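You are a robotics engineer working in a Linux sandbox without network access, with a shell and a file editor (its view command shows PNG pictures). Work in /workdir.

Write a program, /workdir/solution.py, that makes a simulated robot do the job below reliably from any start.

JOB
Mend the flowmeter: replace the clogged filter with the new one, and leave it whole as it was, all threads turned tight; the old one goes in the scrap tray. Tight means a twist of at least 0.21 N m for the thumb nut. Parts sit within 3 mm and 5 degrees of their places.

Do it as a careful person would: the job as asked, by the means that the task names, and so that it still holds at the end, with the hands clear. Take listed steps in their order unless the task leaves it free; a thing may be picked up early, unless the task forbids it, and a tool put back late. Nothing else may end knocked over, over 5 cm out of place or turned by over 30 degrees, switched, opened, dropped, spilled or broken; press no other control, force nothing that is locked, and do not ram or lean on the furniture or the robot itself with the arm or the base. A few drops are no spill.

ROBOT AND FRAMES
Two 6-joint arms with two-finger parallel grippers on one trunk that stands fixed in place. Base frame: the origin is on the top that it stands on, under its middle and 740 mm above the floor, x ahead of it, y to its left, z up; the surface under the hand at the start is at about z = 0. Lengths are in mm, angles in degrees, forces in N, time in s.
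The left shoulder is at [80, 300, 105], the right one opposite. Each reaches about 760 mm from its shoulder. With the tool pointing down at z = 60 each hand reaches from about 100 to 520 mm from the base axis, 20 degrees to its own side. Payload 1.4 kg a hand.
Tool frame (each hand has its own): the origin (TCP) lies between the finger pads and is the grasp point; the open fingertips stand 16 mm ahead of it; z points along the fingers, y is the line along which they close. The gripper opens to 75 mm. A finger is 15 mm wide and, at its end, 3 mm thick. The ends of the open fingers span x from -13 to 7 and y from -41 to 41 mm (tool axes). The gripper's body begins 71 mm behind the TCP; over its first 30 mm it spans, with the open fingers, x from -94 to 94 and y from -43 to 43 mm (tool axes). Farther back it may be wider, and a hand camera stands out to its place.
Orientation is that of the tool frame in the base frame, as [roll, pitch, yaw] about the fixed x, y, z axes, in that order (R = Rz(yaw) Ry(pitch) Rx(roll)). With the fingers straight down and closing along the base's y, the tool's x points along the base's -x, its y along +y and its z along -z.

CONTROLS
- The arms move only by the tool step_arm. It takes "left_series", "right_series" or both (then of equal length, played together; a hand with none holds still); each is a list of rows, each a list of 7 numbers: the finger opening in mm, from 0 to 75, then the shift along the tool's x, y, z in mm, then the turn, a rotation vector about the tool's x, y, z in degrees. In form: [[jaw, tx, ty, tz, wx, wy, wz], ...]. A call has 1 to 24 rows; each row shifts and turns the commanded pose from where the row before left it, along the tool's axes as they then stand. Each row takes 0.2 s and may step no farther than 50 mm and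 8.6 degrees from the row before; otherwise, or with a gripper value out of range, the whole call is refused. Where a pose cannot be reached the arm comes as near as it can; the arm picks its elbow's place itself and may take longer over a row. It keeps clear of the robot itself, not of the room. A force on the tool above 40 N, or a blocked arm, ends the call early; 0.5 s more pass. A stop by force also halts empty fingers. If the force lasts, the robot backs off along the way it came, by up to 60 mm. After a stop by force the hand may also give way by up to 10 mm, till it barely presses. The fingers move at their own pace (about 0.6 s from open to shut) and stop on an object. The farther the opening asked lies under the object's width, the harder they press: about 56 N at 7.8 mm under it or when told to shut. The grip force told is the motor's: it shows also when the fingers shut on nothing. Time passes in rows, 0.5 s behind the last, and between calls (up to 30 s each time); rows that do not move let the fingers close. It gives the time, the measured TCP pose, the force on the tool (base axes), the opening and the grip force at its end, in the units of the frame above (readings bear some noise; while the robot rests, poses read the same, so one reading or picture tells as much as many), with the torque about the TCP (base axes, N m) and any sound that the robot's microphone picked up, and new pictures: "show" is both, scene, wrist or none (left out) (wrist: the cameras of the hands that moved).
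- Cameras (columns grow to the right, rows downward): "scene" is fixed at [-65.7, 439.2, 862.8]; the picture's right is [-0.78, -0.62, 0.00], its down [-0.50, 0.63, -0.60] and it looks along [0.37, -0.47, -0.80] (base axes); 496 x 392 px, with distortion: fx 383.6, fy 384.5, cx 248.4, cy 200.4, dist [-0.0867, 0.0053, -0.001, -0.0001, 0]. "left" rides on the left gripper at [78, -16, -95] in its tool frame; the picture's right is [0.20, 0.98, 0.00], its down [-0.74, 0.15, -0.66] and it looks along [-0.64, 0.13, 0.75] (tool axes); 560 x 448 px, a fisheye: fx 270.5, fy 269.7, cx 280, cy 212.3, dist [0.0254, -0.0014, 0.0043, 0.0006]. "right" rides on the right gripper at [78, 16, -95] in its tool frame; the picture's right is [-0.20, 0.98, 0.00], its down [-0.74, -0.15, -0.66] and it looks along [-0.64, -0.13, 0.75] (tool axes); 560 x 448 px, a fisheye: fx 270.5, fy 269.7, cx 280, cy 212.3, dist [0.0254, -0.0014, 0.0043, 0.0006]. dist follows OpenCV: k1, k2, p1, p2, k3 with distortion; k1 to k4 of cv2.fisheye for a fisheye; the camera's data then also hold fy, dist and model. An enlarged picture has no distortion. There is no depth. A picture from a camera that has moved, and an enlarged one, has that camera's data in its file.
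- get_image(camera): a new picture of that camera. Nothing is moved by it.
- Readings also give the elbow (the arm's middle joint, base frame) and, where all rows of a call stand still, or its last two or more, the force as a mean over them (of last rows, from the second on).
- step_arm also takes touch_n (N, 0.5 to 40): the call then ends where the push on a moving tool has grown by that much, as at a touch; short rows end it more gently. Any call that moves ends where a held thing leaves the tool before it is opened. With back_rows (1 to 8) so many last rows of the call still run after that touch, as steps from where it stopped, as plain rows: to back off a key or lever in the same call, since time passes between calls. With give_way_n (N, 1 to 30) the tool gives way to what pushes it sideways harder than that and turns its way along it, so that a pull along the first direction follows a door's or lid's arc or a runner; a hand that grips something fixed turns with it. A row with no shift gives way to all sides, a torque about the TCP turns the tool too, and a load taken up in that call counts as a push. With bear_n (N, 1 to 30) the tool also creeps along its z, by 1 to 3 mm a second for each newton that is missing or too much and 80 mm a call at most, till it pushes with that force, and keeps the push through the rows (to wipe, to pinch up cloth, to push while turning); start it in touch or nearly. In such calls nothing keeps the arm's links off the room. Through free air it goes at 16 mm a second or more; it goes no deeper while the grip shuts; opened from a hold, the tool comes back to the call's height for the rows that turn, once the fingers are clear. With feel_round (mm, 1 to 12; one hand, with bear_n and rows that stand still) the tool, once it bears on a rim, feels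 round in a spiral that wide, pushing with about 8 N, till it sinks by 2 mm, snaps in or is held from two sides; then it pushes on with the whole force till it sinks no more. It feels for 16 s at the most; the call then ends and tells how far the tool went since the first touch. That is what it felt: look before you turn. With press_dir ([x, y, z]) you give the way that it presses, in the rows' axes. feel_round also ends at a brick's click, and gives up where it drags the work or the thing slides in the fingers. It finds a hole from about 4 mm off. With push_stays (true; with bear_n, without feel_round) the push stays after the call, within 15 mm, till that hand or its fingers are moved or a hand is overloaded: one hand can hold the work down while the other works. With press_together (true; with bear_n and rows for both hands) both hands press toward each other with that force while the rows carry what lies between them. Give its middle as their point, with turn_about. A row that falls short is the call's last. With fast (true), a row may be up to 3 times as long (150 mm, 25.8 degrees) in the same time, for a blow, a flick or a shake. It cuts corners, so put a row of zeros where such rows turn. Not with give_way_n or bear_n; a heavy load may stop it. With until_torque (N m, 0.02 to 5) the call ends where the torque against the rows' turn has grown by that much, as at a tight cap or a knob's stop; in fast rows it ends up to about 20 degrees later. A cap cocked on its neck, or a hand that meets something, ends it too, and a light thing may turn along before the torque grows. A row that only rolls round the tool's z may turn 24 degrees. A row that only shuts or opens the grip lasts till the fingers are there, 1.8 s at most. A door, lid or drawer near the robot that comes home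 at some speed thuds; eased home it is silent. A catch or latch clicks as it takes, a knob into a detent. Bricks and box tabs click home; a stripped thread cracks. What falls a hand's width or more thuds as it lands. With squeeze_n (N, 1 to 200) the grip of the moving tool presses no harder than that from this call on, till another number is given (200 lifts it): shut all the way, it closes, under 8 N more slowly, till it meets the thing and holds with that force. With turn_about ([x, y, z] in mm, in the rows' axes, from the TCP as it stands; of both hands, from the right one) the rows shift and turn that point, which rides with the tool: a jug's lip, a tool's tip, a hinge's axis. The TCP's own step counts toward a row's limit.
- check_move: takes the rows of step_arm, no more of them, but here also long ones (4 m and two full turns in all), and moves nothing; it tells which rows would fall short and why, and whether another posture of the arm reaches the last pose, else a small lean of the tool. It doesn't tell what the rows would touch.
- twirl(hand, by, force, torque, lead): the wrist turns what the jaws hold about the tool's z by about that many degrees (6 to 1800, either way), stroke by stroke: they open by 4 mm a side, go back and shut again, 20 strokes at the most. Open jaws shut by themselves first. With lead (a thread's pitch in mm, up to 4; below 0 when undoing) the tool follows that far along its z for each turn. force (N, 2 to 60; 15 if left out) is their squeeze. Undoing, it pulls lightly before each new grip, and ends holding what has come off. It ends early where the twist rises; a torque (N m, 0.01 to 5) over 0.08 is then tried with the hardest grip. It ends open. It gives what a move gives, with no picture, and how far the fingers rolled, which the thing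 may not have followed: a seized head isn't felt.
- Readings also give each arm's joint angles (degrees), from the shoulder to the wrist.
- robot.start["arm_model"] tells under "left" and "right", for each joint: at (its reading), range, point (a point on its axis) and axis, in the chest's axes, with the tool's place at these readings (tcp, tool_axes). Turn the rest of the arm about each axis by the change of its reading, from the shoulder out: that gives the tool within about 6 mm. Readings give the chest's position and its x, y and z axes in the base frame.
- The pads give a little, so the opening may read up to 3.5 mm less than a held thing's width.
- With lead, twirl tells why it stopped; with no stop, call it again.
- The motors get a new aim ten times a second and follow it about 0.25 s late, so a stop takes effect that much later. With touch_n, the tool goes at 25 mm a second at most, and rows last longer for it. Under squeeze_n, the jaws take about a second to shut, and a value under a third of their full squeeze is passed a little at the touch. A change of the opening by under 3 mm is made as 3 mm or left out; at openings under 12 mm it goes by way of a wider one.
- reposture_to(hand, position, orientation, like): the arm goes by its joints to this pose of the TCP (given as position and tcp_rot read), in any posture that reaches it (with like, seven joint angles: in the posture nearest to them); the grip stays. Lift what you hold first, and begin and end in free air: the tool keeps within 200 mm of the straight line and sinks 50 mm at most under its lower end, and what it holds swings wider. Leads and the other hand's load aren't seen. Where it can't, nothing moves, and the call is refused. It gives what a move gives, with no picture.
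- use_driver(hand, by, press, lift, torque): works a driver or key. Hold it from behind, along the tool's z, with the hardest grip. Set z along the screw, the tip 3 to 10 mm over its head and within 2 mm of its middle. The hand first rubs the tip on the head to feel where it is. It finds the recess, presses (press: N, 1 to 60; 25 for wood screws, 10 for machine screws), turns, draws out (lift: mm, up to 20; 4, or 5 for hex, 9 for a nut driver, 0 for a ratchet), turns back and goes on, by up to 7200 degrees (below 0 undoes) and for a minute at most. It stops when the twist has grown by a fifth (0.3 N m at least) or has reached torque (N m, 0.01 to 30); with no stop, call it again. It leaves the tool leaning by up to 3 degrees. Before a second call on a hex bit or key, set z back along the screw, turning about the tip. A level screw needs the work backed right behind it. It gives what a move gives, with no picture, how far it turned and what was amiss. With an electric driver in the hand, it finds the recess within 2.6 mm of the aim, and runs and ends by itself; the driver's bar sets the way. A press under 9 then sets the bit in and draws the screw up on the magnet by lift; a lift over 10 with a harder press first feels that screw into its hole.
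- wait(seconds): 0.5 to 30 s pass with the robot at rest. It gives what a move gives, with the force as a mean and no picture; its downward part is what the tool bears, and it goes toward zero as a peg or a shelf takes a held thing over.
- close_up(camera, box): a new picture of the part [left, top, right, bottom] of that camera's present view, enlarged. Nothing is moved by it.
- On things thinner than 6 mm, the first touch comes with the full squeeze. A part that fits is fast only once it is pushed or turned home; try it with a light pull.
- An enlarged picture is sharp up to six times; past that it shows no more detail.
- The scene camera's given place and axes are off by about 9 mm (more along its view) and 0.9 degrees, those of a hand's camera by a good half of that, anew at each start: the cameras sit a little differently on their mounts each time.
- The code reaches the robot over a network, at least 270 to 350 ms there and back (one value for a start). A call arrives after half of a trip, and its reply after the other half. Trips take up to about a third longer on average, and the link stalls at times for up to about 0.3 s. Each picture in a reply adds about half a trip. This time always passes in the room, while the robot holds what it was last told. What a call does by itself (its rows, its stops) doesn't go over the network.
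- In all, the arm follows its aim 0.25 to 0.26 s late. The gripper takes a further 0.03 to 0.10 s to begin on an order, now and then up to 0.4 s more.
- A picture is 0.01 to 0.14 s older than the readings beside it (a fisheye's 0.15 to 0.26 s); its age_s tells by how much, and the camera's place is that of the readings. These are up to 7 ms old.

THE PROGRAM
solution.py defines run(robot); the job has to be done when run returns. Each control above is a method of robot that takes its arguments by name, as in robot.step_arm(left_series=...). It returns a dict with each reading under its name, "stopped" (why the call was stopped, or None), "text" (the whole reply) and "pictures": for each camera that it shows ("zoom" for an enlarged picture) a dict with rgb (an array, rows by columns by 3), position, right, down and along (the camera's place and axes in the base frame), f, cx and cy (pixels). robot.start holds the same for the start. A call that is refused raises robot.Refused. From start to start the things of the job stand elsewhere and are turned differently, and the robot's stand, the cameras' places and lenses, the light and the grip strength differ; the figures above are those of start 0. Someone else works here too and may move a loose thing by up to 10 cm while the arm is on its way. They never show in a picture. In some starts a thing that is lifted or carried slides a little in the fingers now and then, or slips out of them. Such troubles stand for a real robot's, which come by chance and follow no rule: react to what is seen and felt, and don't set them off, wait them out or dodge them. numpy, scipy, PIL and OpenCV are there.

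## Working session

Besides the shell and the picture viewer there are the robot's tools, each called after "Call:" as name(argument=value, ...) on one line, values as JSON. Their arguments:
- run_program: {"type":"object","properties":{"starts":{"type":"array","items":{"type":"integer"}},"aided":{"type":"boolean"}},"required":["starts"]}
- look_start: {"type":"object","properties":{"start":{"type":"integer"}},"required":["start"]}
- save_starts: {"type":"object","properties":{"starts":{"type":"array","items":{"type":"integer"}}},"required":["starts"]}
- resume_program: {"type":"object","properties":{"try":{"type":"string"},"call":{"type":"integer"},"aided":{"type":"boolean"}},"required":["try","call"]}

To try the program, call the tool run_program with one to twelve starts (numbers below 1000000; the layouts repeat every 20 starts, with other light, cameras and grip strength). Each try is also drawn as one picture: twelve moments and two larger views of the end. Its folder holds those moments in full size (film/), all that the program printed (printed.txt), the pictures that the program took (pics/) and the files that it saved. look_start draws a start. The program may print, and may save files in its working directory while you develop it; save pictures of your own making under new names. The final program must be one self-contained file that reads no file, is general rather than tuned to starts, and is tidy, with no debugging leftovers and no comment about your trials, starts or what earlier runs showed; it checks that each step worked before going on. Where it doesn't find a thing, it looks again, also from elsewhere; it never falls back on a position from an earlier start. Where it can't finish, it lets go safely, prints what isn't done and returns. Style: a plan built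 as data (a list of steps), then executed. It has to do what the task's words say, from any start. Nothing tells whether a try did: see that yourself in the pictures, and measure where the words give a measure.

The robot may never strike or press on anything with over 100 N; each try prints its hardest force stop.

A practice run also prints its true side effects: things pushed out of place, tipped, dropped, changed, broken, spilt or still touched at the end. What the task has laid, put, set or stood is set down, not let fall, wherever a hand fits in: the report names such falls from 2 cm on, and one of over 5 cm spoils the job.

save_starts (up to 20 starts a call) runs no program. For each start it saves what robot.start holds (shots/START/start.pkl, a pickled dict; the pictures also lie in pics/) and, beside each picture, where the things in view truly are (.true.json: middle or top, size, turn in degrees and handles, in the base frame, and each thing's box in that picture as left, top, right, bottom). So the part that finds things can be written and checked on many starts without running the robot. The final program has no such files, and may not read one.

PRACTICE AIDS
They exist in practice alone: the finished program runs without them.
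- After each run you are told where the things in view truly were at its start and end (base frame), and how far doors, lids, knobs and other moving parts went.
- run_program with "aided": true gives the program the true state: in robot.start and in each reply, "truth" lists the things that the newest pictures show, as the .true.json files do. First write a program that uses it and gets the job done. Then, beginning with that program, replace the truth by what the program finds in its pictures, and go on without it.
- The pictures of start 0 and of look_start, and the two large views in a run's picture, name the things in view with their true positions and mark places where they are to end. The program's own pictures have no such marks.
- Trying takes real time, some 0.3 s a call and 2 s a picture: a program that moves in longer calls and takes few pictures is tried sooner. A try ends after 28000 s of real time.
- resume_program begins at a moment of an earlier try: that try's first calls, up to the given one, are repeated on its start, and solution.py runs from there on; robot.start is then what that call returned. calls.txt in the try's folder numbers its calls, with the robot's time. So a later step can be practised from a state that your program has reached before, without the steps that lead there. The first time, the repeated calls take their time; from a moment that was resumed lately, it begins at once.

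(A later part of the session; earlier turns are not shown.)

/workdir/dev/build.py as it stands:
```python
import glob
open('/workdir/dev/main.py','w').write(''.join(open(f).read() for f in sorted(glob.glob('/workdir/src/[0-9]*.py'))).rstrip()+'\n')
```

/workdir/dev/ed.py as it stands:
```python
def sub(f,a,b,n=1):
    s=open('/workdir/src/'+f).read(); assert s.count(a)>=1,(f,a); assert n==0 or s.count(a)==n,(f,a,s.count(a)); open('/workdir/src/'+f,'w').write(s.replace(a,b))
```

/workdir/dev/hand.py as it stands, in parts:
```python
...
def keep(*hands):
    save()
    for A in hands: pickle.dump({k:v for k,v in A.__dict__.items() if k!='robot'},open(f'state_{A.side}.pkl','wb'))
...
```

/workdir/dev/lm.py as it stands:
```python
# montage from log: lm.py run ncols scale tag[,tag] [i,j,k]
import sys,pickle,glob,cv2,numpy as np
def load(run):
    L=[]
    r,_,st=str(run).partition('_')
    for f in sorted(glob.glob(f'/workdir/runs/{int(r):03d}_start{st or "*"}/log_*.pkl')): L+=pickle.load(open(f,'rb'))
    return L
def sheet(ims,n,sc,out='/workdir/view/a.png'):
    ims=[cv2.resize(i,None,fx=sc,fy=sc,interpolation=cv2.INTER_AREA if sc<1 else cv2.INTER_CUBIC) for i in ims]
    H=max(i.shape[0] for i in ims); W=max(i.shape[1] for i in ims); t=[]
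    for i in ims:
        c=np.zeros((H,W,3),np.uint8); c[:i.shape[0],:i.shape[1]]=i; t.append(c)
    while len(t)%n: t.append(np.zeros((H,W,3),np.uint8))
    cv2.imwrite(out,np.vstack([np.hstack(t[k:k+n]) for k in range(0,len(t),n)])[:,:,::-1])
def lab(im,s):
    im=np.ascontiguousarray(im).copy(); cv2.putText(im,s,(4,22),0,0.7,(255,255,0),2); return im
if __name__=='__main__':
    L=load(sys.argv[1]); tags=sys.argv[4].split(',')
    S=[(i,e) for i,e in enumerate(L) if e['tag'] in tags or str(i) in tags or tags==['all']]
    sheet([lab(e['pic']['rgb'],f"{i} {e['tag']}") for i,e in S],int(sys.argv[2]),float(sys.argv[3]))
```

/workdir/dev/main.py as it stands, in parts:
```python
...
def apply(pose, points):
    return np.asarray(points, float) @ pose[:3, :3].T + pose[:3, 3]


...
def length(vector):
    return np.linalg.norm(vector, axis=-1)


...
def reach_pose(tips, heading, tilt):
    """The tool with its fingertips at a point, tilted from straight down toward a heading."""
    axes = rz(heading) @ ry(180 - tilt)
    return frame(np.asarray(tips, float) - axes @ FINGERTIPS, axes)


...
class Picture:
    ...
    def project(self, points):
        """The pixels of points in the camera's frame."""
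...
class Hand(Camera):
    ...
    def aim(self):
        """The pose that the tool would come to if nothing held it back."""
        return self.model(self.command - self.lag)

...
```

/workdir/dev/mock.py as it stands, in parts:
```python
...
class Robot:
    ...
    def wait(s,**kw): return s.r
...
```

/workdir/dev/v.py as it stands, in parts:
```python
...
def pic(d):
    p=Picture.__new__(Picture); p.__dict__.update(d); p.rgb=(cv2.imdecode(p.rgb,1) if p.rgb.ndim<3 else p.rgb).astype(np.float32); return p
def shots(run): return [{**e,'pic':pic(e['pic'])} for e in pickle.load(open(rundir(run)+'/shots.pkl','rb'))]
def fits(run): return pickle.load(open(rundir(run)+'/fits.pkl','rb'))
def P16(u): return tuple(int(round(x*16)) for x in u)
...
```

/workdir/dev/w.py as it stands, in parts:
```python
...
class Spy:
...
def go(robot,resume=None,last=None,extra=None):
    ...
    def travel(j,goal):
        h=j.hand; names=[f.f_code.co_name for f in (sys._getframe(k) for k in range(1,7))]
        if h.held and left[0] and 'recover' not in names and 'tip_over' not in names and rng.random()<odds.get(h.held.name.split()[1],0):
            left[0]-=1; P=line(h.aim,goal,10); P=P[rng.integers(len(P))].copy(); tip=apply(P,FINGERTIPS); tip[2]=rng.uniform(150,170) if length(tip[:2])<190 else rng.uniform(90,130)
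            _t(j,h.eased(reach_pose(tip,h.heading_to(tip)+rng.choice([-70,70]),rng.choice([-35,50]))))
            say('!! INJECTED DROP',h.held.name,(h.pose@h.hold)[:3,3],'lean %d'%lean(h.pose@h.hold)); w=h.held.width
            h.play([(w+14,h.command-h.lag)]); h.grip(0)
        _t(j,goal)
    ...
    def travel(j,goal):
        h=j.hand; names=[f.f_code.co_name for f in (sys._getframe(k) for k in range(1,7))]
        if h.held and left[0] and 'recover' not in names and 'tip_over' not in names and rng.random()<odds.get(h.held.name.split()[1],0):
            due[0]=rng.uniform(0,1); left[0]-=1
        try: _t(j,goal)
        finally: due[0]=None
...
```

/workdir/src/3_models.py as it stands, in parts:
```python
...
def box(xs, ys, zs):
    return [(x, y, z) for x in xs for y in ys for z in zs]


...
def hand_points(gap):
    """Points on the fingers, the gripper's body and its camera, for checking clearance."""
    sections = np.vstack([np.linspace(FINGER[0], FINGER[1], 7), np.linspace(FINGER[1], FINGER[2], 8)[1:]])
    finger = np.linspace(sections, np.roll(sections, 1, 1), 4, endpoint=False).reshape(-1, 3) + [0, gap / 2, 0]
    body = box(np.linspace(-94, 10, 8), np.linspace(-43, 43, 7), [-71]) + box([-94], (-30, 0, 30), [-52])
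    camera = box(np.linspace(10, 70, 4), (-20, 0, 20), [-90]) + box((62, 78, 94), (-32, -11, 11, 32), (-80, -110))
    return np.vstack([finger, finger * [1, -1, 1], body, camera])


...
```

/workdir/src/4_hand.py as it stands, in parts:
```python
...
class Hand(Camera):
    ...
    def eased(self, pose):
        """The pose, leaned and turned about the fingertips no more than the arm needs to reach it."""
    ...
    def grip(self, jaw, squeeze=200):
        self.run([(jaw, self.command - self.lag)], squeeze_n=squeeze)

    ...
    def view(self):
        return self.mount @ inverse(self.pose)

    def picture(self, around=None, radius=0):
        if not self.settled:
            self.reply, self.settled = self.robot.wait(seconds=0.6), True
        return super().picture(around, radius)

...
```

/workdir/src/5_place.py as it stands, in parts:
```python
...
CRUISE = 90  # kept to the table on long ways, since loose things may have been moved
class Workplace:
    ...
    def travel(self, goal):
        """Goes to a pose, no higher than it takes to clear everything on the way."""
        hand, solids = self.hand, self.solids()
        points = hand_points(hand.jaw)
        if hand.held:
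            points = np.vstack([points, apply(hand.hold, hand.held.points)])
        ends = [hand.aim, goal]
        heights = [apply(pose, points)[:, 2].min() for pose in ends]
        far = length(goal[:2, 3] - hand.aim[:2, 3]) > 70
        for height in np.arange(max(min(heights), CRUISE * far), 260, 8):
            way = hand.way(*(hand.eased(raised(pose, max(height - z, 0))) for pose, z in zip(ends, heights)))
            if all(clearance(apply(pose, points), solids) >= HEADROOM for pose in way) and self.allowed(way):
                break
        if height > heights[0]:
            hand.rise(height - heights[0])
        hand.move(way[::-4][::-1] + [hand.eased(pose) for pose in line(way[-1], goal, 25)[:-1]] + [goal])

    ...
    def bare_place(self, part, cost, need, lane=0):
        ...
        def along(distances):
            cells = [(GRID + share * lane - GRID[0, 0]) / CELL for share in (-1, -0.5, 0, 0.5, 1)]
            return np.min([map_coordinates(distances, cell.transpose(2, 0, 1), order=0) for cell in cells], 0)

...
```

Call:
resume_program(try="034_start55", call=683, aided=true)

```text
start 55: the program ran to its end; ended at 1195 s after 2 calls; force stops 0; side effects: none; picture: runs/037_start55/film.png
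truly, at the start (base frame, mm): new filter middle [143.0, 200.0, 14.0], turned 146.0 degrees; flow straightener middle [310.0, 200.0, 91.0], turned -90.0 degrees; inlet nozzle middle [327.0, 200.0, 93.0], turned -90.0 degrees; thumb nut middle [378.0, 200.0, 70.0], turned -90.0 degrees; thumb nut middle [276.0, 259.0, 70.0], turned -90.0 degrees; thumb nut middle [276.0, 141.0, 70.0], turned -90.0 degrees; scrap top [192.0, -45.0, 4.0], turned -63.0 degrees; leaflet middle [626.0, 315.0, 133.0], turned -88.0 degrees; notebook middle [590.0, -330.0, 7.0], turned -104.0 degrees; calculator middle [640.0, -140.0, 10.0], turned -84.0 degrees; scrap tray middle [192.0, -45.0, 20.0], turned -63.0 degrees; carton middle [630.0, 670.0, 40.0], turned -85.0 degrees
truly, at the end (base frame, mm): new filter middle [143.0, 200.0, 14.0], turned 146.0 degrees; flow straightener middle [339.0, -5.0, 17.0], turned -116.0 degrees; inlet nozzle middle [345.0, 443.0, 37.0], turned -42.0 degrees; thumb nut middle [344.0, 259.0, 64.0], turned 9.0 degrees; thumb nut middle [242.0, 199.0, 64.0], turned 16.0 degrees; thumb nut middle [346.0, 140.0, 64.0], turned -97.0 degrees; clogged filter middle [191.0, -47.0, 18.0], turned -138.0 degrees; scrap top [192.0, -45.0, 4.0], turned -63.0 degrees; scrap tray middle [192.0, -45.0, 20.0], turned -63.0 degrees
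time_s: 1193.8
left_position: [146.8, 188.2, 50.3]
left_tcp_rot: [175.6, -34.3, 101.8]
left_wrist_force: [-6.4, -3.3, 29.7]
left_torque: [-2.62, -1.95, -0.89]
left_finger_gap: 59.5
left_grasp_force: 0.1
left_joint angles: [67.3, 15.2, 0.0, 121.0, 76.9, 100.4, -9.2]
left_elbow: [94.1, 217.9, 359.8]
right_position: [182.3, -503.3, 192.7]
right_tcp_rot: [177.2, 7.4, 121.8]
right_wrist_force: [0.4, -1.7, 0.2]
right_torque: [0.02, 0.02, 0.01]
right_finger_gap: 75.0
right_grasp_force: 0.0
right_joint angles: [-60.7, -2.7, 0.0, 90.9, 84.6, 86.9, -2.4]
right_elbow: [63.9, -306.2, 369.1]
left joints allow a turn about the tool's z of: [110.0, -140.0]
chest position: [-0.1, 0.2, 105.0]
chest axes: [[1.0, 0.0, 0.0002], [0.0, 1.0, 0.0001], [-0.0002, -0.0001, 1.0]]
```

```bash
cd /workdir; cat > solution.py <<'E'
import sys; sys.path.insert(0,'/workdir/dev')
from w import *
def run(robot):
    def extra(job):
        h=job.hand=job.hands[0]; c=job.scene; out=[]
        for gap,(hd,tilt) in ((75,(0,0)),(75,(-90,0)),(75,(0,90)),(75,(-60,90)),(40,(-60,90)),(40,(0,90)),(75,(-40,125)),(40,(-40,125))):
            h.grip(gap)
            try: job.travel(h.eased(reach_pose([380,230,330 if tilt<10 else 450],hd,tilt)))
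            except Exception as e: print(e); continue
            robot.wait(seconds=0.6)
            p=c.picture(apply(h.pose,[-30,0,-50]),130)
            out.append(dict(pic={**p.__dict__,'rgb':p.rgb.astype(np.uint8)},pose=c.view@h.pose,gap=gap,tag=(gap,hd,tilt)))
        pickle.dump(out,open('shots.pkl','wb'))
    go(robot,last=1,extra=extra)
E
```

```text
(no output)
```

Call:
run_program(starts=[0], aided=true)

```text
start 0: the program ran to its end; ended at 30 s after 20 calls; force stops 0; side effects: none; picture: runs/038_start0/film.png
truly, at the start (base frame, mm): new filter middle [159.0, 197.0, 14.0], turned -121.0 degrees; flow straightener middle [310.0, 50.0, 91.0], turned -90.0 degrees; inlet nozzle middle [327.0, 50.0, 93.0], turned -90.0 degrees; thumb nut middle [378.0, 50.0, 70.0], turned -90.0 degrees; thumb nut middle [276.0, 109.0, 70.0], turned -90.0 degrees; thumb nut middle [276.0, -9.0, 70.0], turned -90.0 degrees; scrap top [337.0, -289.0, 4.0], turned -111.0 degrees; scrap tray middle [337.0, -289.0, 20.0], turned -111.0 degrees; calculator middle [640.0, -290.0, 10.0], turned -84.0 degrees; notebook middle [590.0, -480.0, 7.0], turned -104.0 degrees; carton middle [630.0, 520.0, 40.0], turned -85.0 degrees; leaflet middle [637.0, 52.0, 133.0], turned -91.0 degrees
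truly, at the end (base frame, mm): flow straightener middle [310.0, 50.0, 91.0], turned -90.0 degrees; inlet nozzle middle [327.0, 50.0, 93.0], turned -90.0 degrees; thumb nut middle [378.0, 50.0, 70.0], turned -90.0 degrees; thumb nut middle [276.0, -9.0, 70.0], turned -90.0 degrees; scrap top [337.0, -289.0, 4.0], turned -111.0 degrees; scrap tray middle [337.0, -289.0, 20.0], turned -111.0 degrees; leaflet middle [637.0, 52.0, 133.0], turned -91.0 degrees
done t=14
cannot access local variable 'height' where it is not associated with a value
cannot access local variable 'height' where it is not associated with a value
cannot access local variable 'height' where it is not associated with a value
cannot access local variable 'height' where it is not associated with a value
cannot access local variable 'height' where it is not associated with a value
cannot access local variable 'height' where it is not associated with a value
cannot access local variable 'height' where it is not associated with a value
```

```bash
cd /workdir; cp -r src src_034; cat > /tmp/e.py <<'E'
import sys; sys.path.insert(0,'/workdir/dev')
from ed import sub
sub('5_place.py','''        far = length(goal[:2, 3] - hand.aim[:2, 3]) > 70
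        for height in np.arange(max(min(heights), CRUISE * far), 260, 8):
''','''        lowest = max(min(heights), CRUISE * (length(goal[:2, 3] - hand.aim[:2, 3]) > 70))
        for height in np.arange(lowest, max(lowest + 1, 260), 8):
''')
sub('5_place.py','for share in (-1, -0.5, 0, 0.5, 1)]','for share in np.linspace(-1.3, 0.9, 6)]')
E
python3 /tmp/e.py; python3 dev/build.py
```

```text
(no output)
```

Call:
run_program(starts=[0], aided=true)

```text
start 0: the program ran to its end; ended at 67 s after 41 calls; force stops 0; side effects: none; picture: runs/039_start0/film.png
truly, at the start (base frame, mm): new filter middle [159.0, 197.0, 14.0], turned -121.0 degrees; flow straightener middle [310.0, 50.0, 91.0], turned -90.0 degrees; inlet nozzle middle [327.0, 50.0, 93.0], turned -90.0 degrees; thumb nut middle [378.0, 50.0, 70.0], turned -90.0 degrees; thumb nut middle [276.0, 109.0, 70.0], turned -90.0 degrees; thumb nut middle [276.0, -9.0, 70.0], turned -90.0 degrees; scrap top [337.0, -289.0, 4.0], turned -111.0 degrees; scrap tray middle [337.0, -289.0, 20.0], turned -111.0 degrees; calculator middle [640.0, -290.0, 10.0], turned -84.0 degrees; notebook middle [590.0, -480.0, 7.0], turned -104.0 degrees; carton middle [630.0, 520.0, 40.0], turned -85.0 degrees; leaflet middle [637.0, 52.0, 133.0], turned -91.0 degrees
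truly, at the end (base frame, mm): flow straightener middle [310.0, 50.0, 91.0], turned -90.0 degrees; inlet nozzle middle [327.0, 50.0, 93.0], turned -90.0 degrees; thumb nut middle [378.0, 50.0, 70.0], turned -90.0 degrees; thumb nut middle [276.0, 109.0, 70.0], turned -90.0 degrees; thumb nut middle [276.0, -9.0, 70.0], turned -90.0 degrees; scrap top [337.0, -289.0, 4.0], turned -111.0 degrees; scrap tray middle [337.0, -289.0, 20.0], turned -111.0 degrees
done t=14
```

```bash
cd /workdir; cat > dev/t40.py <<'E'
import sys; sys.path.insert(0,'/workdir/dev')
from v import *
ims=[]
for e in shots('39_0'):
    im=np.ascontiguousarray(np.clip((e['pic'].rgb/255)**0.55*255,0,255).astype(np.uint8))
    for u in e['pic'].project(apply(e['pose'],hand_points(e['gap']))): cv2.circle(im,P16(u),14,(255,0,0),-1,cv2.LINE_AA,4)
    ims.append(lab(im,str(e['tag'])))
print(ims[0].shape); sheet(ims,4,0.85)
E
python3 dev/t40.py
```

```text
(388, 496, 3)
```

View /workdir/view/a.png

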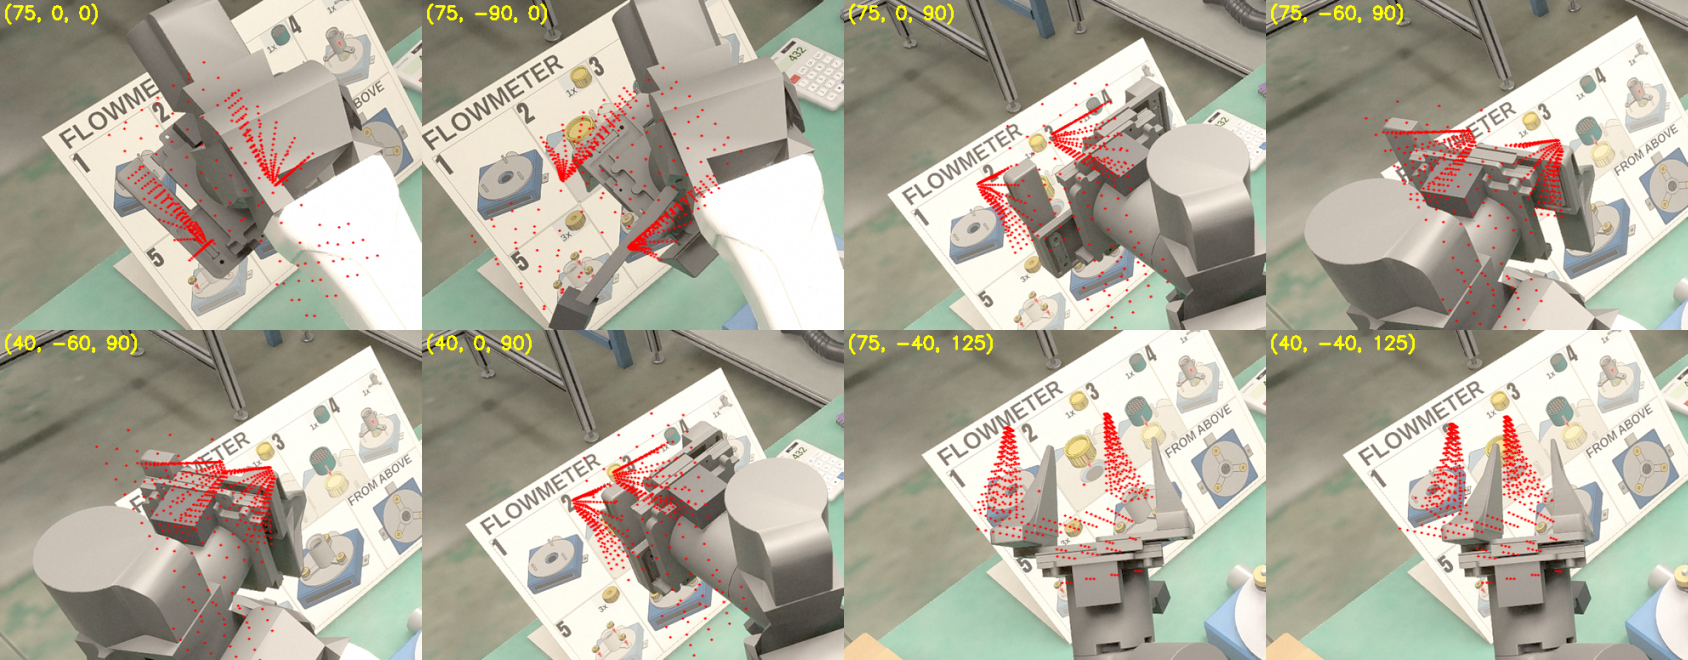

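```bash
cd /workdir; cat > /tmp/e.py <<'E'
import sys; sys.path.insert(0,'/workdir/dev')
from ed import sub
sub('3_models.py','''    finger = np.linspace(sections, np.roll(sections, 1, 1), 4, endpoint=False).reshape(-1, 3) + [0, gap / 2, 0]
    body = box(np.linspace(-94, 10, 8), np.linspace(-43, 43, 7), [-71]) + box([-94], (-30, 0, 30), [-52])
''','''    blade = np.linspace(sections, np.roll(sections, 1, 1), 4, endpoint=False).reshape(-1, 3)
    finger = np.vstack([blade, box((-94, -84, -74), (0, 11, 22), [-52])]) + [0, gap / 2, 0]
    body = box(np.linspace(-94, 10, 8), np.linspace(-43, 43, 7), [-71]) + box([-94], (-15, 0, 15), [-52])
''')
E
python3 /tmp/e.py; python3 dev/build.py; F='allows\|use$\|look_at_meter True\|pattern'; cat runs/034_start60/printed.txt;  sed -n "20,50p" runs/034_start60/trace.txt | grep -v "$F" | cut -c1-165
```

```text
Trouble: the new filter is not to be seen
Trouble: the inlet nozzle slipped from the fingers
Trouble: the inlet nozzle is not to be seen
Trouble: the inlet nozzle is not to be seen
Trouble: the inlet nozzle is not to be seen
Trouble: the clogged filter slipped from the fingers
Trouble: the inlet nozzle slipped from the fingers
Trouble: the thumb nut 1 slipped from the fingers
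done t=2785
  37.4   travel left [-57.4 -17.5 165. ] off [-0.8  0.   0.4] lag [ 0.  -0.  -0.1  0.1 -0.  -0.1]
  46.8   travel left [ 13.5  58.5 165. ] off [-0.6 -1.  -1.2] lag [ 0.1 -0.2 -0.   0.1 -0.   0.2]
  52.6   travel left [-21.7  20.8 150. ] off [0.4 1.7 1.4] lag [ 0.   0.  -0.1  0.1  0.1 -0. ]
  54.0  move_robot [328.6  52.2   0. ] -0.1 [310.  50.   0.]
  54.0  == MARK (3, 'find the new filter') call 37 rt 46
  60.9  travel left [-154.6  446.9  169.1] off [ 2.6  1.4 -1.6] lag [ 0.2 -0.2 -0.1  0.3  0.2  0.2]
  60.9  spot new filter
  60.9   sight new filter scene False #15 share 0.23 n 16 P0
  60.9   sight new filter scene False #16 share 0.23 n 25 P0
  60.9   sight new filter scene False #17 share 0.17 n 19 P0
  69.1  travel left [-105.8   85.3  169.1] off [0.4 4.6 0.1] lag [-0.2  0.1 -0.4  0.3  0.  -0.3]
  69.1  spot new filter
  70.6   sight new filter left False #18 share 0.19 n 32 P0
  70.6   sight new filter left False #19 share 0.18 n 27 P0
  70.6   sight new filter left False #20 share 0.05 n 5 P0
  70.6  spot new filter
  70.6   sight new filter scene False #21 share 0.23 n 25 P0
  70.6   sight new filter scene False #22 share 0.25 n 33 P0
  78.2  travel left [-39.  248.1 169.1] off [ 0.5 -0.9 -0.3] lag [-0.2 -0.1 -0.2  0.1  0.  -0.1]
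  78.2  spot new filter
  79.7   sight new filter left False #23 share 0.00 n 0 P0
  79.7   sight new filter left False #24 share 0.17 n 12 P0
  79.7   sight new filter left False #25 share 0.16 n 9 P0
  79.7  spot new filter
  79.7   sight new filter scene False #26 share 0.21 n 23 P0
  79.7   sight new filter scene False #27 share 0.29 n 20 P0
  79.7   sight new filter scene False #28 share 0.17 n 18 P0
  87.7  travel left [-106.9  410.5  169.1] off [ 0.7 -1.7  1.5] lag [ 0.1 -0.  -0.1 -0.   0.1  0.2]
```

```bash
cd /workdir; F='allows\|use$\|look_at_meter True\|pattern\|False'; sed -n "50,135p" runs/034_start60/trace.txt | grep -v "$F" | cut -c1-165; ls runs/034_start60/pics | head -40 | tr '\n' ' '; grep -n "== MARK (4" runs/034_start60/trace.txt
```

```text
  87.7  travel left [-106.9  410.5  169.1] off [ 0.7 -1.7  1.5] lag [ 0.1 -0.  -0.1 -0.   0.1  0.2]
  87.7  spot new filter
  89.2  spot new filter
  94.3  travel left [-154.6  446.9  169.1] off [0.7 0.9 1.1] lag [ 0.2 -0.1  0.1 -0.1  0.2  0.2]
 100.1  travel right [-105.6 -189.7  175. ] off [-0.8  0.4  0.9] lag [ 0.1 -0.2  0.2  0.  -0.  -0.2]
 100.1  spot new filter
 101.5  spot new filter
 109.8  travel right [ -38.  -352.2  175. ] off [-0.8  0.8 -0.1] lag [-0.1 -0.1  0.1  0.  -0.2 -0.2]
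 109.8  spot new filter
 111.2  spot new filter
 117.6  travel right [-105.1 -515.   175. ] off [0.  1.  0.4] lag [-0.2 -0.   0.1  0.  -0.2 -0.1]
 117.6  spot new filter
 119.1  spot new filter
 119.1  recover
 125.0   synchronise [-0.1  0.1 -0.1  0.  -0.  -0. ]
 126.0   grip (75,) 75.1 0.1
 128.0  travel right [-152.6 -551.6  175. ] off [-0.3  1.6  1.5] lag [-0.2  0.2 -0.1 -0.1 -0.   0. ]
 128.0  spot new filter
 136.1  travel right [-105.6 -189.7  175. ] off [ 1.3  0.1 -0.7] lag [ 0.   0.2 -0.1  0.   0.1  0. ]
 136.1  spot new filter
 137.5   sight new filter right True #48 share 0.80 n 86 P0 [-176.9  172.6   12.2] -0.0 err[-25.9  25.6  11.8] yaw -31.0 tilt 0
 137.5  == MARK (4, 'find the scrap tray') call 116 rt 146
 145.0  travel right [-152.6 -551.6  175. ] off [ 2.5 -2.3 -1.2] lag [-0.2 -0.2  0.1  0.1 -0.  -0. ]
 145.0  spot scrap tray
 145.0   sight scrap tray scene True #61 share 0.47 n 123 P0 [  18.  -320.3   17.8] 69.1 err[-9.  18.7 17.8] yaw -21.0 tilt 0
 145.0  == MARK (5, 'take off thumb nut 1') call 120 rt 155
 145.0  locate thumb nut 1
 151.1    grip (75,) 75.1 0.1
 152.7    travel right [-152.6 -551.6  175. ] off [ 1.4 -2.4 -1. ] lag [-0.2 -0.5  0.2  0.2 -0.1  0. ]
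 152.7    calibrate_mount True #64 share 0.94 n 164
 161.3    travel right [-42.4 -55.7 175. ] off [-2.1 -3.   1.5] lag [-0.2  0.2 -0.6  0.5 -0.1 -0.1]
 167.5    travel right [ 24.5 -54.8 165. ] off [-0.7 -2.4 -1. ] lag [-0.1  0.3 -0.8  0.4 -0.1 -0.2]
 176.6    travel right [-59.7   6.  165. ] off [ 0.7 -2.2 -1.3] lag [ 0.   0.2 -0.9  0.4 -0.   0.1]
 182.3    travel right [-17.8 -24.1 150. ] off [-2.   0.3  0.9] lag [-0.   0.4 -1.1  0.4  0.2  0.1]
 183.7   best right [-60]
 188.8   travel right [ 68.    0.  107.8] off [ 1.7  1.9 -0.3] lag [ 0.   0.  -0.5  0.1  0.2  0.1]
 190.2   sight thumb nut 1 right True #71 share 1.00 n 44 P0 [65.4  0.5 62.9] -0.0 err[-2.6  0.5  0.8] yaw 0.0 tilt 0
 190.2  take_stance thumb nut 1
 203.0    travel right [-127.5 -551.4  174.9] off [ 2.4 -3.5  1.3] lag [-0.1 -0.3 -0.3  0.6 -0.  -0.1]
 203.0   best left [  5.  -51.3  48.7]
 204.3   grip (38,) 38.1 0.1
 211.8   travel left [ 68.    0.  101.4] off [0.1 1.6 1.3] lag [ 0.1  0.1 -0.  -0.1  0.1 -0. ]
 215.3   slide [ 68.    0.  100.6] off [1.5 1.6 1. ] F [-1.6, 1.2, -0.2]
 219.9   slide [68.   0.  69.4] off [0.3 0.4 0.4] F [1.1, -1.6, 2.0]
 219.9   ease_down [68.   0.  69.4] off [0.3 0.4 0.4]
 219.9  spin thumb nut 1
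 320.5  let_go thumb nut 1
 321.5   grip (40,) 40.1 0.1
 322.8  locate thumb nut 1
 322.8   best left [-40]
 326.9   travel left [ 68.    0.  115.8] off [-0.7 -1.7  0.5] lag [-0.2 -0.9  0.7 -0.3 -0.1 -0.1]
 328.3   sight thumb nut 1 left True #76 share 0.80 n 124 P0 [68.2 -0.3 69.5] 0.0 err[ 0.2 -0.3 -0.6] yaw 24.0 tilt 0
 328.3  stand_up thumb nut 1
 328.3  take thumb nut 1
 328.3   best left [ 10.  -36.3  23. ]
 332.7   grip (40,) 40.1 0.2
000_left.json 000_left.png 000_right.json 000_right.png 000_scene.json 000_scene.png 013_scene.json 013_scene.png 014_zoom.json 014_zoom.png 021_zoom.json 021_zoom.png 024_zoom.json 024_zoom.png 030_left.json 030_left.png 035_left.json 035_left.png 041_left.json 041_left.png 045_left.json 045_left.png 049_scene.json 049_scene.png 050_zoom.json 050_zoom.png 051_zoom.json 051_zoom.png 052_zoom.json 052_zoom.png 057_left.json 057_left.png 058_zoom.json 058_zoom.png 059_zoom.json 059_zoom.png 060_zoom.json 060_zoom.png 061_scene.json 061_scene.png 90: 137.5  == MARK (4, 'find the scrap tray') call 116 rt 146
```

View /workdir/runs/034_start60/film.png

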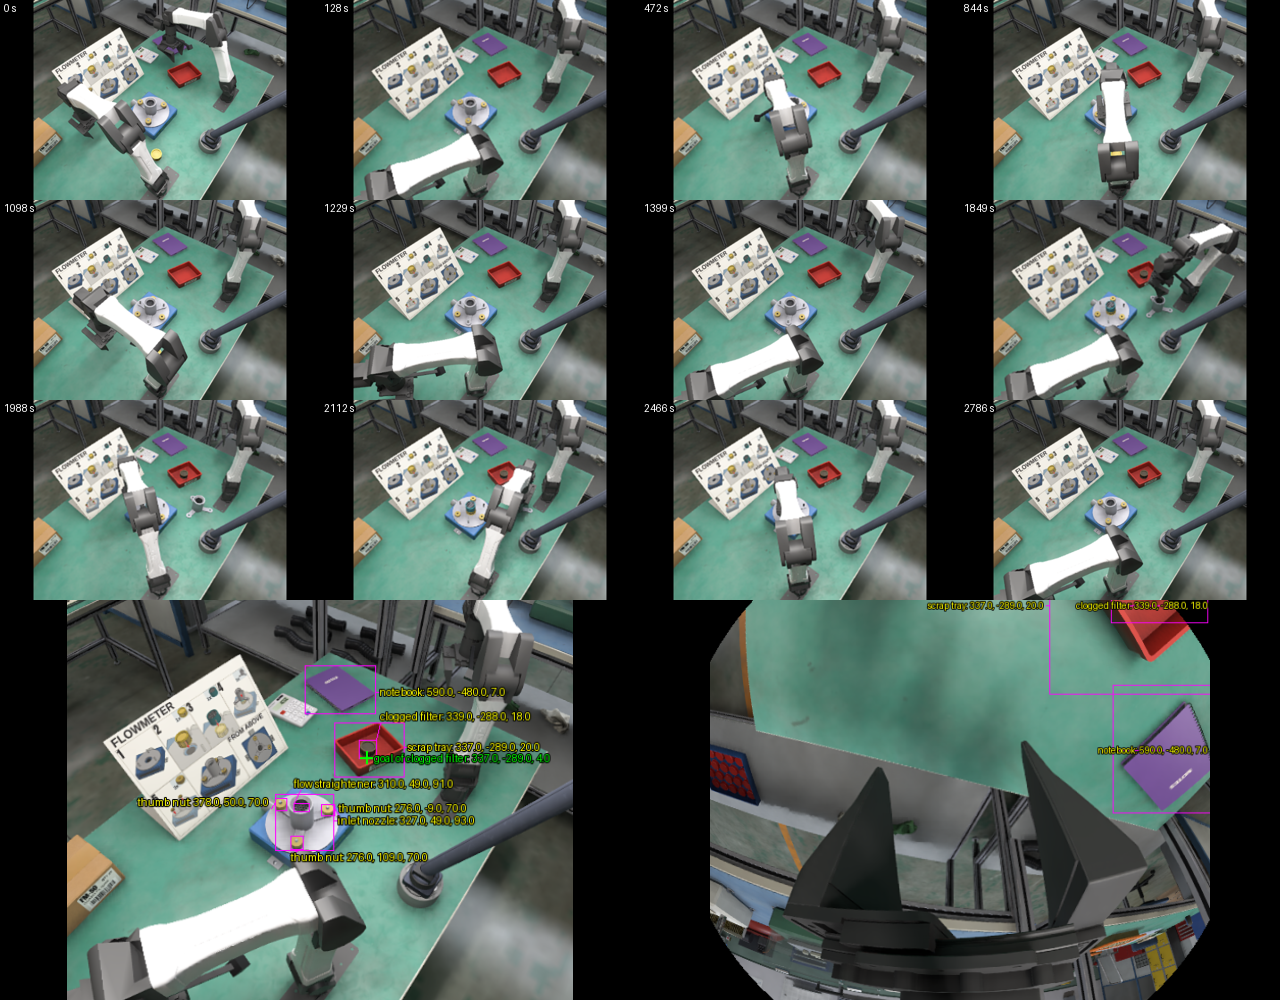

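```bash
cd /workdir; F='allows\|use$\|look_at_meter True\|pattern\|travel\|spot '; n=$(grep -n "Lost('the inlet" runs/034_start60/trace.txt | head -1 | cut -d: -f1); sed -n "$((n-12)),$((n+420))p" runs/034_start60/trace.txt | grep -v "$F" | grep -v "scene False" | cut -c1-150 | awk 'NR<45 || /True|EXC|best|take|put/' | head -120
```

```text
 762.1  take inlet nozzle
 762.1   best left [ 20.  -43.2 -75. ]
 766.3   grip (70,) 70.0 0.1
 771.5   sight inlet nozzle left True #119 share 0.89 n 144 P0 [ 0.4  0.5 55.6] -0.1 err[ 0.4  0.4 -0.4] yaw 0.0 tilt 0
 776.5   ease_down [  0.4   0.5 100.6] off [ 0.5 -0.3  1. ]
 778.1   grip (0, 45) 56.8 44.6
 779.5   slide [  0.4   0.5 111.6] off [-0.8 -0.6 -6.6] F [-0.8, 1.5, -2.8]
 780.9   slide [  0.4   0.5 122.4] off [-0.3 -0.1 -5.9] F [-1.2, -0.1, -3.1]
 783.5   !! step_arm stopped in row 3 (left hand): the held thing left the tool; the commanded pose is now the measured one ["left joints allow a turn
 783.5   EXC move Lost('the inlet nozzle slipped from the fingers')
 783.5   EXC slide Lost('the inlet nozzle slipped from the fingers')
 783.5   EXC take Lost('the inlet nozzle slipped from the fingers')
 783.5  recover
 786.0   synchronise [ 0.   0.1 -0.1  0.   0.   0. ]
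 787.6   grip (75,) 75.1 0.2
 787.6   locate inlet nozzle
 787.6    best left [-20]
 792.5    look_at_meter False #121 share 0.00 n 0 [ 0.1  0.2  0.2  0.1  0.1 -0. ]
 792.5    sight inlet nozzle left False #122 share 0.13 n 20 P0
 792.5     sight inlet nozzle left False #131 share 0.16 n 12 P0
 792.5     sight inlet nozzle left False #140 share 0.04 n 5 P0
 792.5     sight inlet nozzle left False #149 share 0.13 n 23 P0
 792.5    best left [40]
 805.7    sight inlet nozzle left False #151 share 0.13 n 14 P0
 805.7     sight inlet nozzle left False #160 share 0.12 n 20 P0
 805.7     sight inlet nozzle left False #169 share 0.11 n 18 P0
 805.7     sight inlet nozzle left False #178 share 0.10 n 18 P0
 805.7    EXC best OutOfReach('neither hand can get there')
 835.3     sight inlet nozzle left False #214 share 0.20 n 24 P0
 835.3     sight inlet nozzle left False #223 share 0.22 n 31 P0
 835.3     sight inlet nozzle left False #232 share 0.13 n 14 P0
 854.9     sight inlet nozzle left False #268 share 0.14 n 13 P0
 854.9     sight inlet nozzle left False #277 share 0.18 n 12 P0
 854.9     sight inlet nozzle left False #286 share 0.15 n 14 P0
 872.5     sight inlet nozzle left False #322 share 0.12 n 19 P0
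 872.5     sight inlet nozzle left False #331 share 0.07 n 11 P0
 893.8     sight inlet nozzle right False #367 share 0.25 n 20 P0
 893.8     sight inlet nozzle right False #376 share 0.24 n 19 P0
 893.8     sight inlet nozzle right False #385 share 0.06 n 5 P0
 913.5     sight inlet nozzle right False #421 share 0.13 n 13 P0
 913.5     sight inlet nozzle right False #430 share 0.11 n 15 P0
 913.5     sight inlet nozzle right False #439 share 0.17 n 21 P0
 933.2     sight inlet nozzle right False #475 share 0.16 n 24 P0
 933.2    EXC locate Failed('the inlet nozzle is not to be seen')
 933.2   EXC recover Failed('the inlet nozzle is not to be seen')
 957.1   best right [20]
 962.1   best right [-40]
 975.8   EXC best OutOfReach('neither hand can get there')
1110.1   EXC locate Failed('the inlet nozzle is not to be seen')
1136.1   best left [-20]
1141.1   best left [40]
1154.6   EXC best OutOfReach('neither hand can get there')
1281.6   EXC locate Failed('the inlet nozzle is not to be seen')
1304.6   best right [20]
1310.1   best right [-40]
1323.8   EXC best OutOfReach('neither hand can get there')
1395.6    sight inlet nozzle scene True #1480 share 0.61 n 57 P0 [ 1.1  0.7 55.7] 0.1 err[ 0.1 -0.3 -0.3] yaw 0.0 tilt 0
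1395.6   best right [20]
1410.7   sight inlet nozzle right True #1482 share 0.81 n 95 P0 [ 0.6  1.1 55.9] 0.1 err[-0.4  0.1 -0.1] yaw 0.0 tilt 0
1410.7    best right [-20]
1417.8    sight thumb nut 1 right True #1512 share 0.46 n 62 P0 [33.4 59.5 56.1] 59.5 err[-0.6 -0.5  0. ] yaw 85.0 tilt 0
1417.8    best right [-40]
1428.9    sight thumb nut 2 right True #1542 share 0.59 n 90 P0 [-68.4   0.1  61.1] 48.1 err[-0.4  0.1  5. ] yaw 213.0 tilt 0
1428.9    best right [-60]
1441.1    sight thumb nut 3 right True #1572 share 0.42 n 69 P0 [ 35.3 -58.4  60.5] 32.2 err[ 1.3 -0.4  4.4] yaw 262.0 tilt 0
1441.1  take inlet nozzle
1441.1   best right [20.  55.1 19.7]
1455.4   sight inlet nozzle right True #1574 share 0.71 n 105 P0 [ 0.5  0.7 55.7] 0.2 err[-0.5 -0.3 -0.3] yaw 0.0 tilt 0
1470.6  put
1472.0   check_hold True #1575 share 0.77 n 181 [  1.2   0.7 118.8] lean 0.4 yaw -0.1 hold [17.3  0.2 59. ] err[ 1.3 -1.5 -0.2] yaw 0.0 tilt 0
1479.7   check_hold True #1576 share 0.88 n 247 [-151.8 -188.5   13.8] lean 2.0 yaw -34.4 hold [20.5  0.3 64.2] err[ 0.4  0.2 -2.6] yaw -34.0 tilt 2
1492.5   sight inlet nozzle right True #1577 share 0.93 n 179 P0 [-149.5 -190.8   -3. ] -35.3 err[ 0.4 -0.7 -3. ] yaw -35.0 tilt 0
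1492.5  == MARK (9, 'take off the flow straightener') call 833 rt 1959
1500.7   best right [60]
1512.1   sight flow straightener right True #1579 share 0.94 n 270 P0 [-1.   0.5 73.5] 0.0 err[ 0.  -0.5 -0.5] yaw -1.0 tilt 0
1512.1   sight thumb nut 1 right True #1581 share 0.79 n 123 P0 [33.6 58.8 56.3] 59.5 err[-0.4 -1.2  0.2] yaw 85.0 tilt 0
1512.1   sight thumb nut 2 right True #1583 share 0.79 n 103 P0 [-68.3  -0.7  56.1] 48.1 err[-0.3 -0.7 -0. ] yaw 213.0 tilt 0
1512.1    best right [60]
1521.2    sight thumb nut 3 right True #1587 share 0.87 n 141 P0 [ 34.4 -58.1  56.3] 32.2 err[ 0.4 -0.1  0.2] yaw 262.0 tilt 0
1521.2  take flow straightener
1521.2   best right [15.  55.1 78.7]
1532.4   sight flow straightener right True #1589 share 0.93 n 301 P0 [-0.4  1.  73.5] 0.0 err[ 0.6  0.  -0.5] yaw -1.0 tilt 0
1542.0  put
1543.4   check_hold True #1590 share 0.86 n 274 [ 0.6  0.9 93. ] lean 0.4 yaw 0.2 hold [ 5.4  0.  27.4] err[ 0.5 -0.1 -0. ] yaw -1.0 tilt 0
1548.9   check_hold True #1591 share 0.87 n 278 [-178.7  -34.3   20.8] lean 0.2 yaw 23.4 hold [ 5.4 -0.  27.3] err[ 1.2  0.8 -1.2] yaw 22.0 tilt 0
1560.3   sight flow straightener right True #1592 share 0.93 n 316 P0 [-180.2  -34.8   -1.2] 23.6 err[ 0.8  0.2 -1.2] yaw 22.0 tilt 0
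1560.3  == MARK (10, 'put the clogged filter in the scrap tray') call 882 rt 2025
1560.3   best right [-40]
```

```bash
cd /workdir; for s in 54 57 59 61; do f=runs/034_start$s/trace.txt; n=$(grep -n "INJECTED DROP inlet" $f | tail -1 | cut -d: -f1); sed -n "$n,$((n+60))p" $f | grep "INJECT\|sight inlet nozzle" | grep -v "      sight\|     sight" | head -4 | cut -c1-120; grep "== MARK" $f | tail -1; done; cat dev/lm.py | head -30
```

```text
1098.5   !! INJECTED DROP inlet nozzle [  1.4   1.4 130.4] lean 0 row 0 of 1
1109.9    sight inlet nozzle left False #982 share 0.13 n 19 P0
 895.9  == MARK (8, 'take off the inlet nozzle') call 470 rt 943
 822.9   !! INJECTED DROP inlet nozzle [  0.4   1.  130.5] lean 0 row 0 of 1
 833.5    sight inlet nozzle left False #270 share 0.17 n 25 P0
 846.9    sight inlet nozzle left False #300 share 0.14 n 21 P0
 865.6    sight inlet nozzle left False #330 share 0.14 n 20 P0
 614.0  == MARK (8, 'take off the inlet nozzle') call 280 rt 557
 773.3   !! INJECTED DROP inlet nozzle [  0.2   2.1 130.2] lean 0 row 0 of 1
 784.6    sight inlet nozzle left False #224 share 0.12 n 18 P0
 712.2  == MARK (8, 'take off the inlet nozzle') call 335 rt 684
1331.9   !! INJECTED DROP inlet nozzle [  1.6   1.  130.1] lean 0 row 0 of 1
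1342.3    sight inlet nozzle left False #781 share 0.12 n 17 P0
1383.8    sight inlet nozzle left False #873 share 0.21 n 28 P0
1396.5    sight inlet nozzle left False #902 share 0.19 n 20 P0
1266.0  == MARK (8, 'take off the inlet nozzle') call 665 rt 1363
# montage from log: lm.py run ncols scale tag[,tag] [i,j,k]
import sys,pickle,glob,cv2,numpy as np
def load(run):
    L=[]
    r,_,st=str(run).partition('_')
    for f in sorted(glob.glob(f'/workdir/runs/{int(r):03d}_start{st or "*"}/log_*.pkl')): L+=pickle.load(open(f,'rb'))
    return L
def sheet(ims,n,sc,out='/workdir/view/a.png'):
    ims=[cv2.resize(i,None,fx=sc,fy=sc,interpolation=cv2.INTER_AREA if sc<1 else cv2.INTER_CUBIC) for i in ims]
    H=max(i.shape[0] for i in ims); W=max(i.shape[1] for i in ims); t=[]
    for i in ims:
        c=np.zeros((H,W,3),np.uint8); c[:i.shape[0],:i.shape[1]]=i; t.append(c)
    while len(t)%n: t.append(np.zeros((H,W,3),np.uint8))
    cv2.imwrite(out,np.vstack([np.hstack(t[k:k+n]) for k in range(0,len(t),n)])[:,:,::-1])
def lab(im,s):
    im=np.ascontiguousarray(im).copy(); cv2.putText(im,s,(4,22),0,0.7,(255,255,0),2); return im
if __name__=='__main__':
    L=load(sys.argv[1]); tags=sys.argv[4].split(',')
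    S=[(i,e) for i,e in enumerate(L) if e['tag'] in tags or str(i) in tags or tags==['all']]
    sheet([lab(e['pic']['rgb'],f"{i} {e['tag']}") for i,e in S],int(sys.argv[2]),float(sys.argv[3]))
```

```bash
cd /workdir; cat > dev/t41.py <<'E'
import sys; sys.path.insert(0,'/workdir/dev')
from v import *
ims=[]; keep={}
for s,ids in ((54,[982]),(57,[270,300,330]),(59,[224]),(61,[781,873,902])):
    F=fits(f'34_{s}')
    for i in ids: e=F[i]; keep[s,i]=e; ims.append(lab(pic(e['pic']).rgb.astype(np.uint8),f'{s} {i}'))
pickle.dump(keep,open('/tmp/cocked.pkl','wb'))
sheet(ims,4,0.8)
E
python3 dev/t41.py
```

```text
(no output)
```

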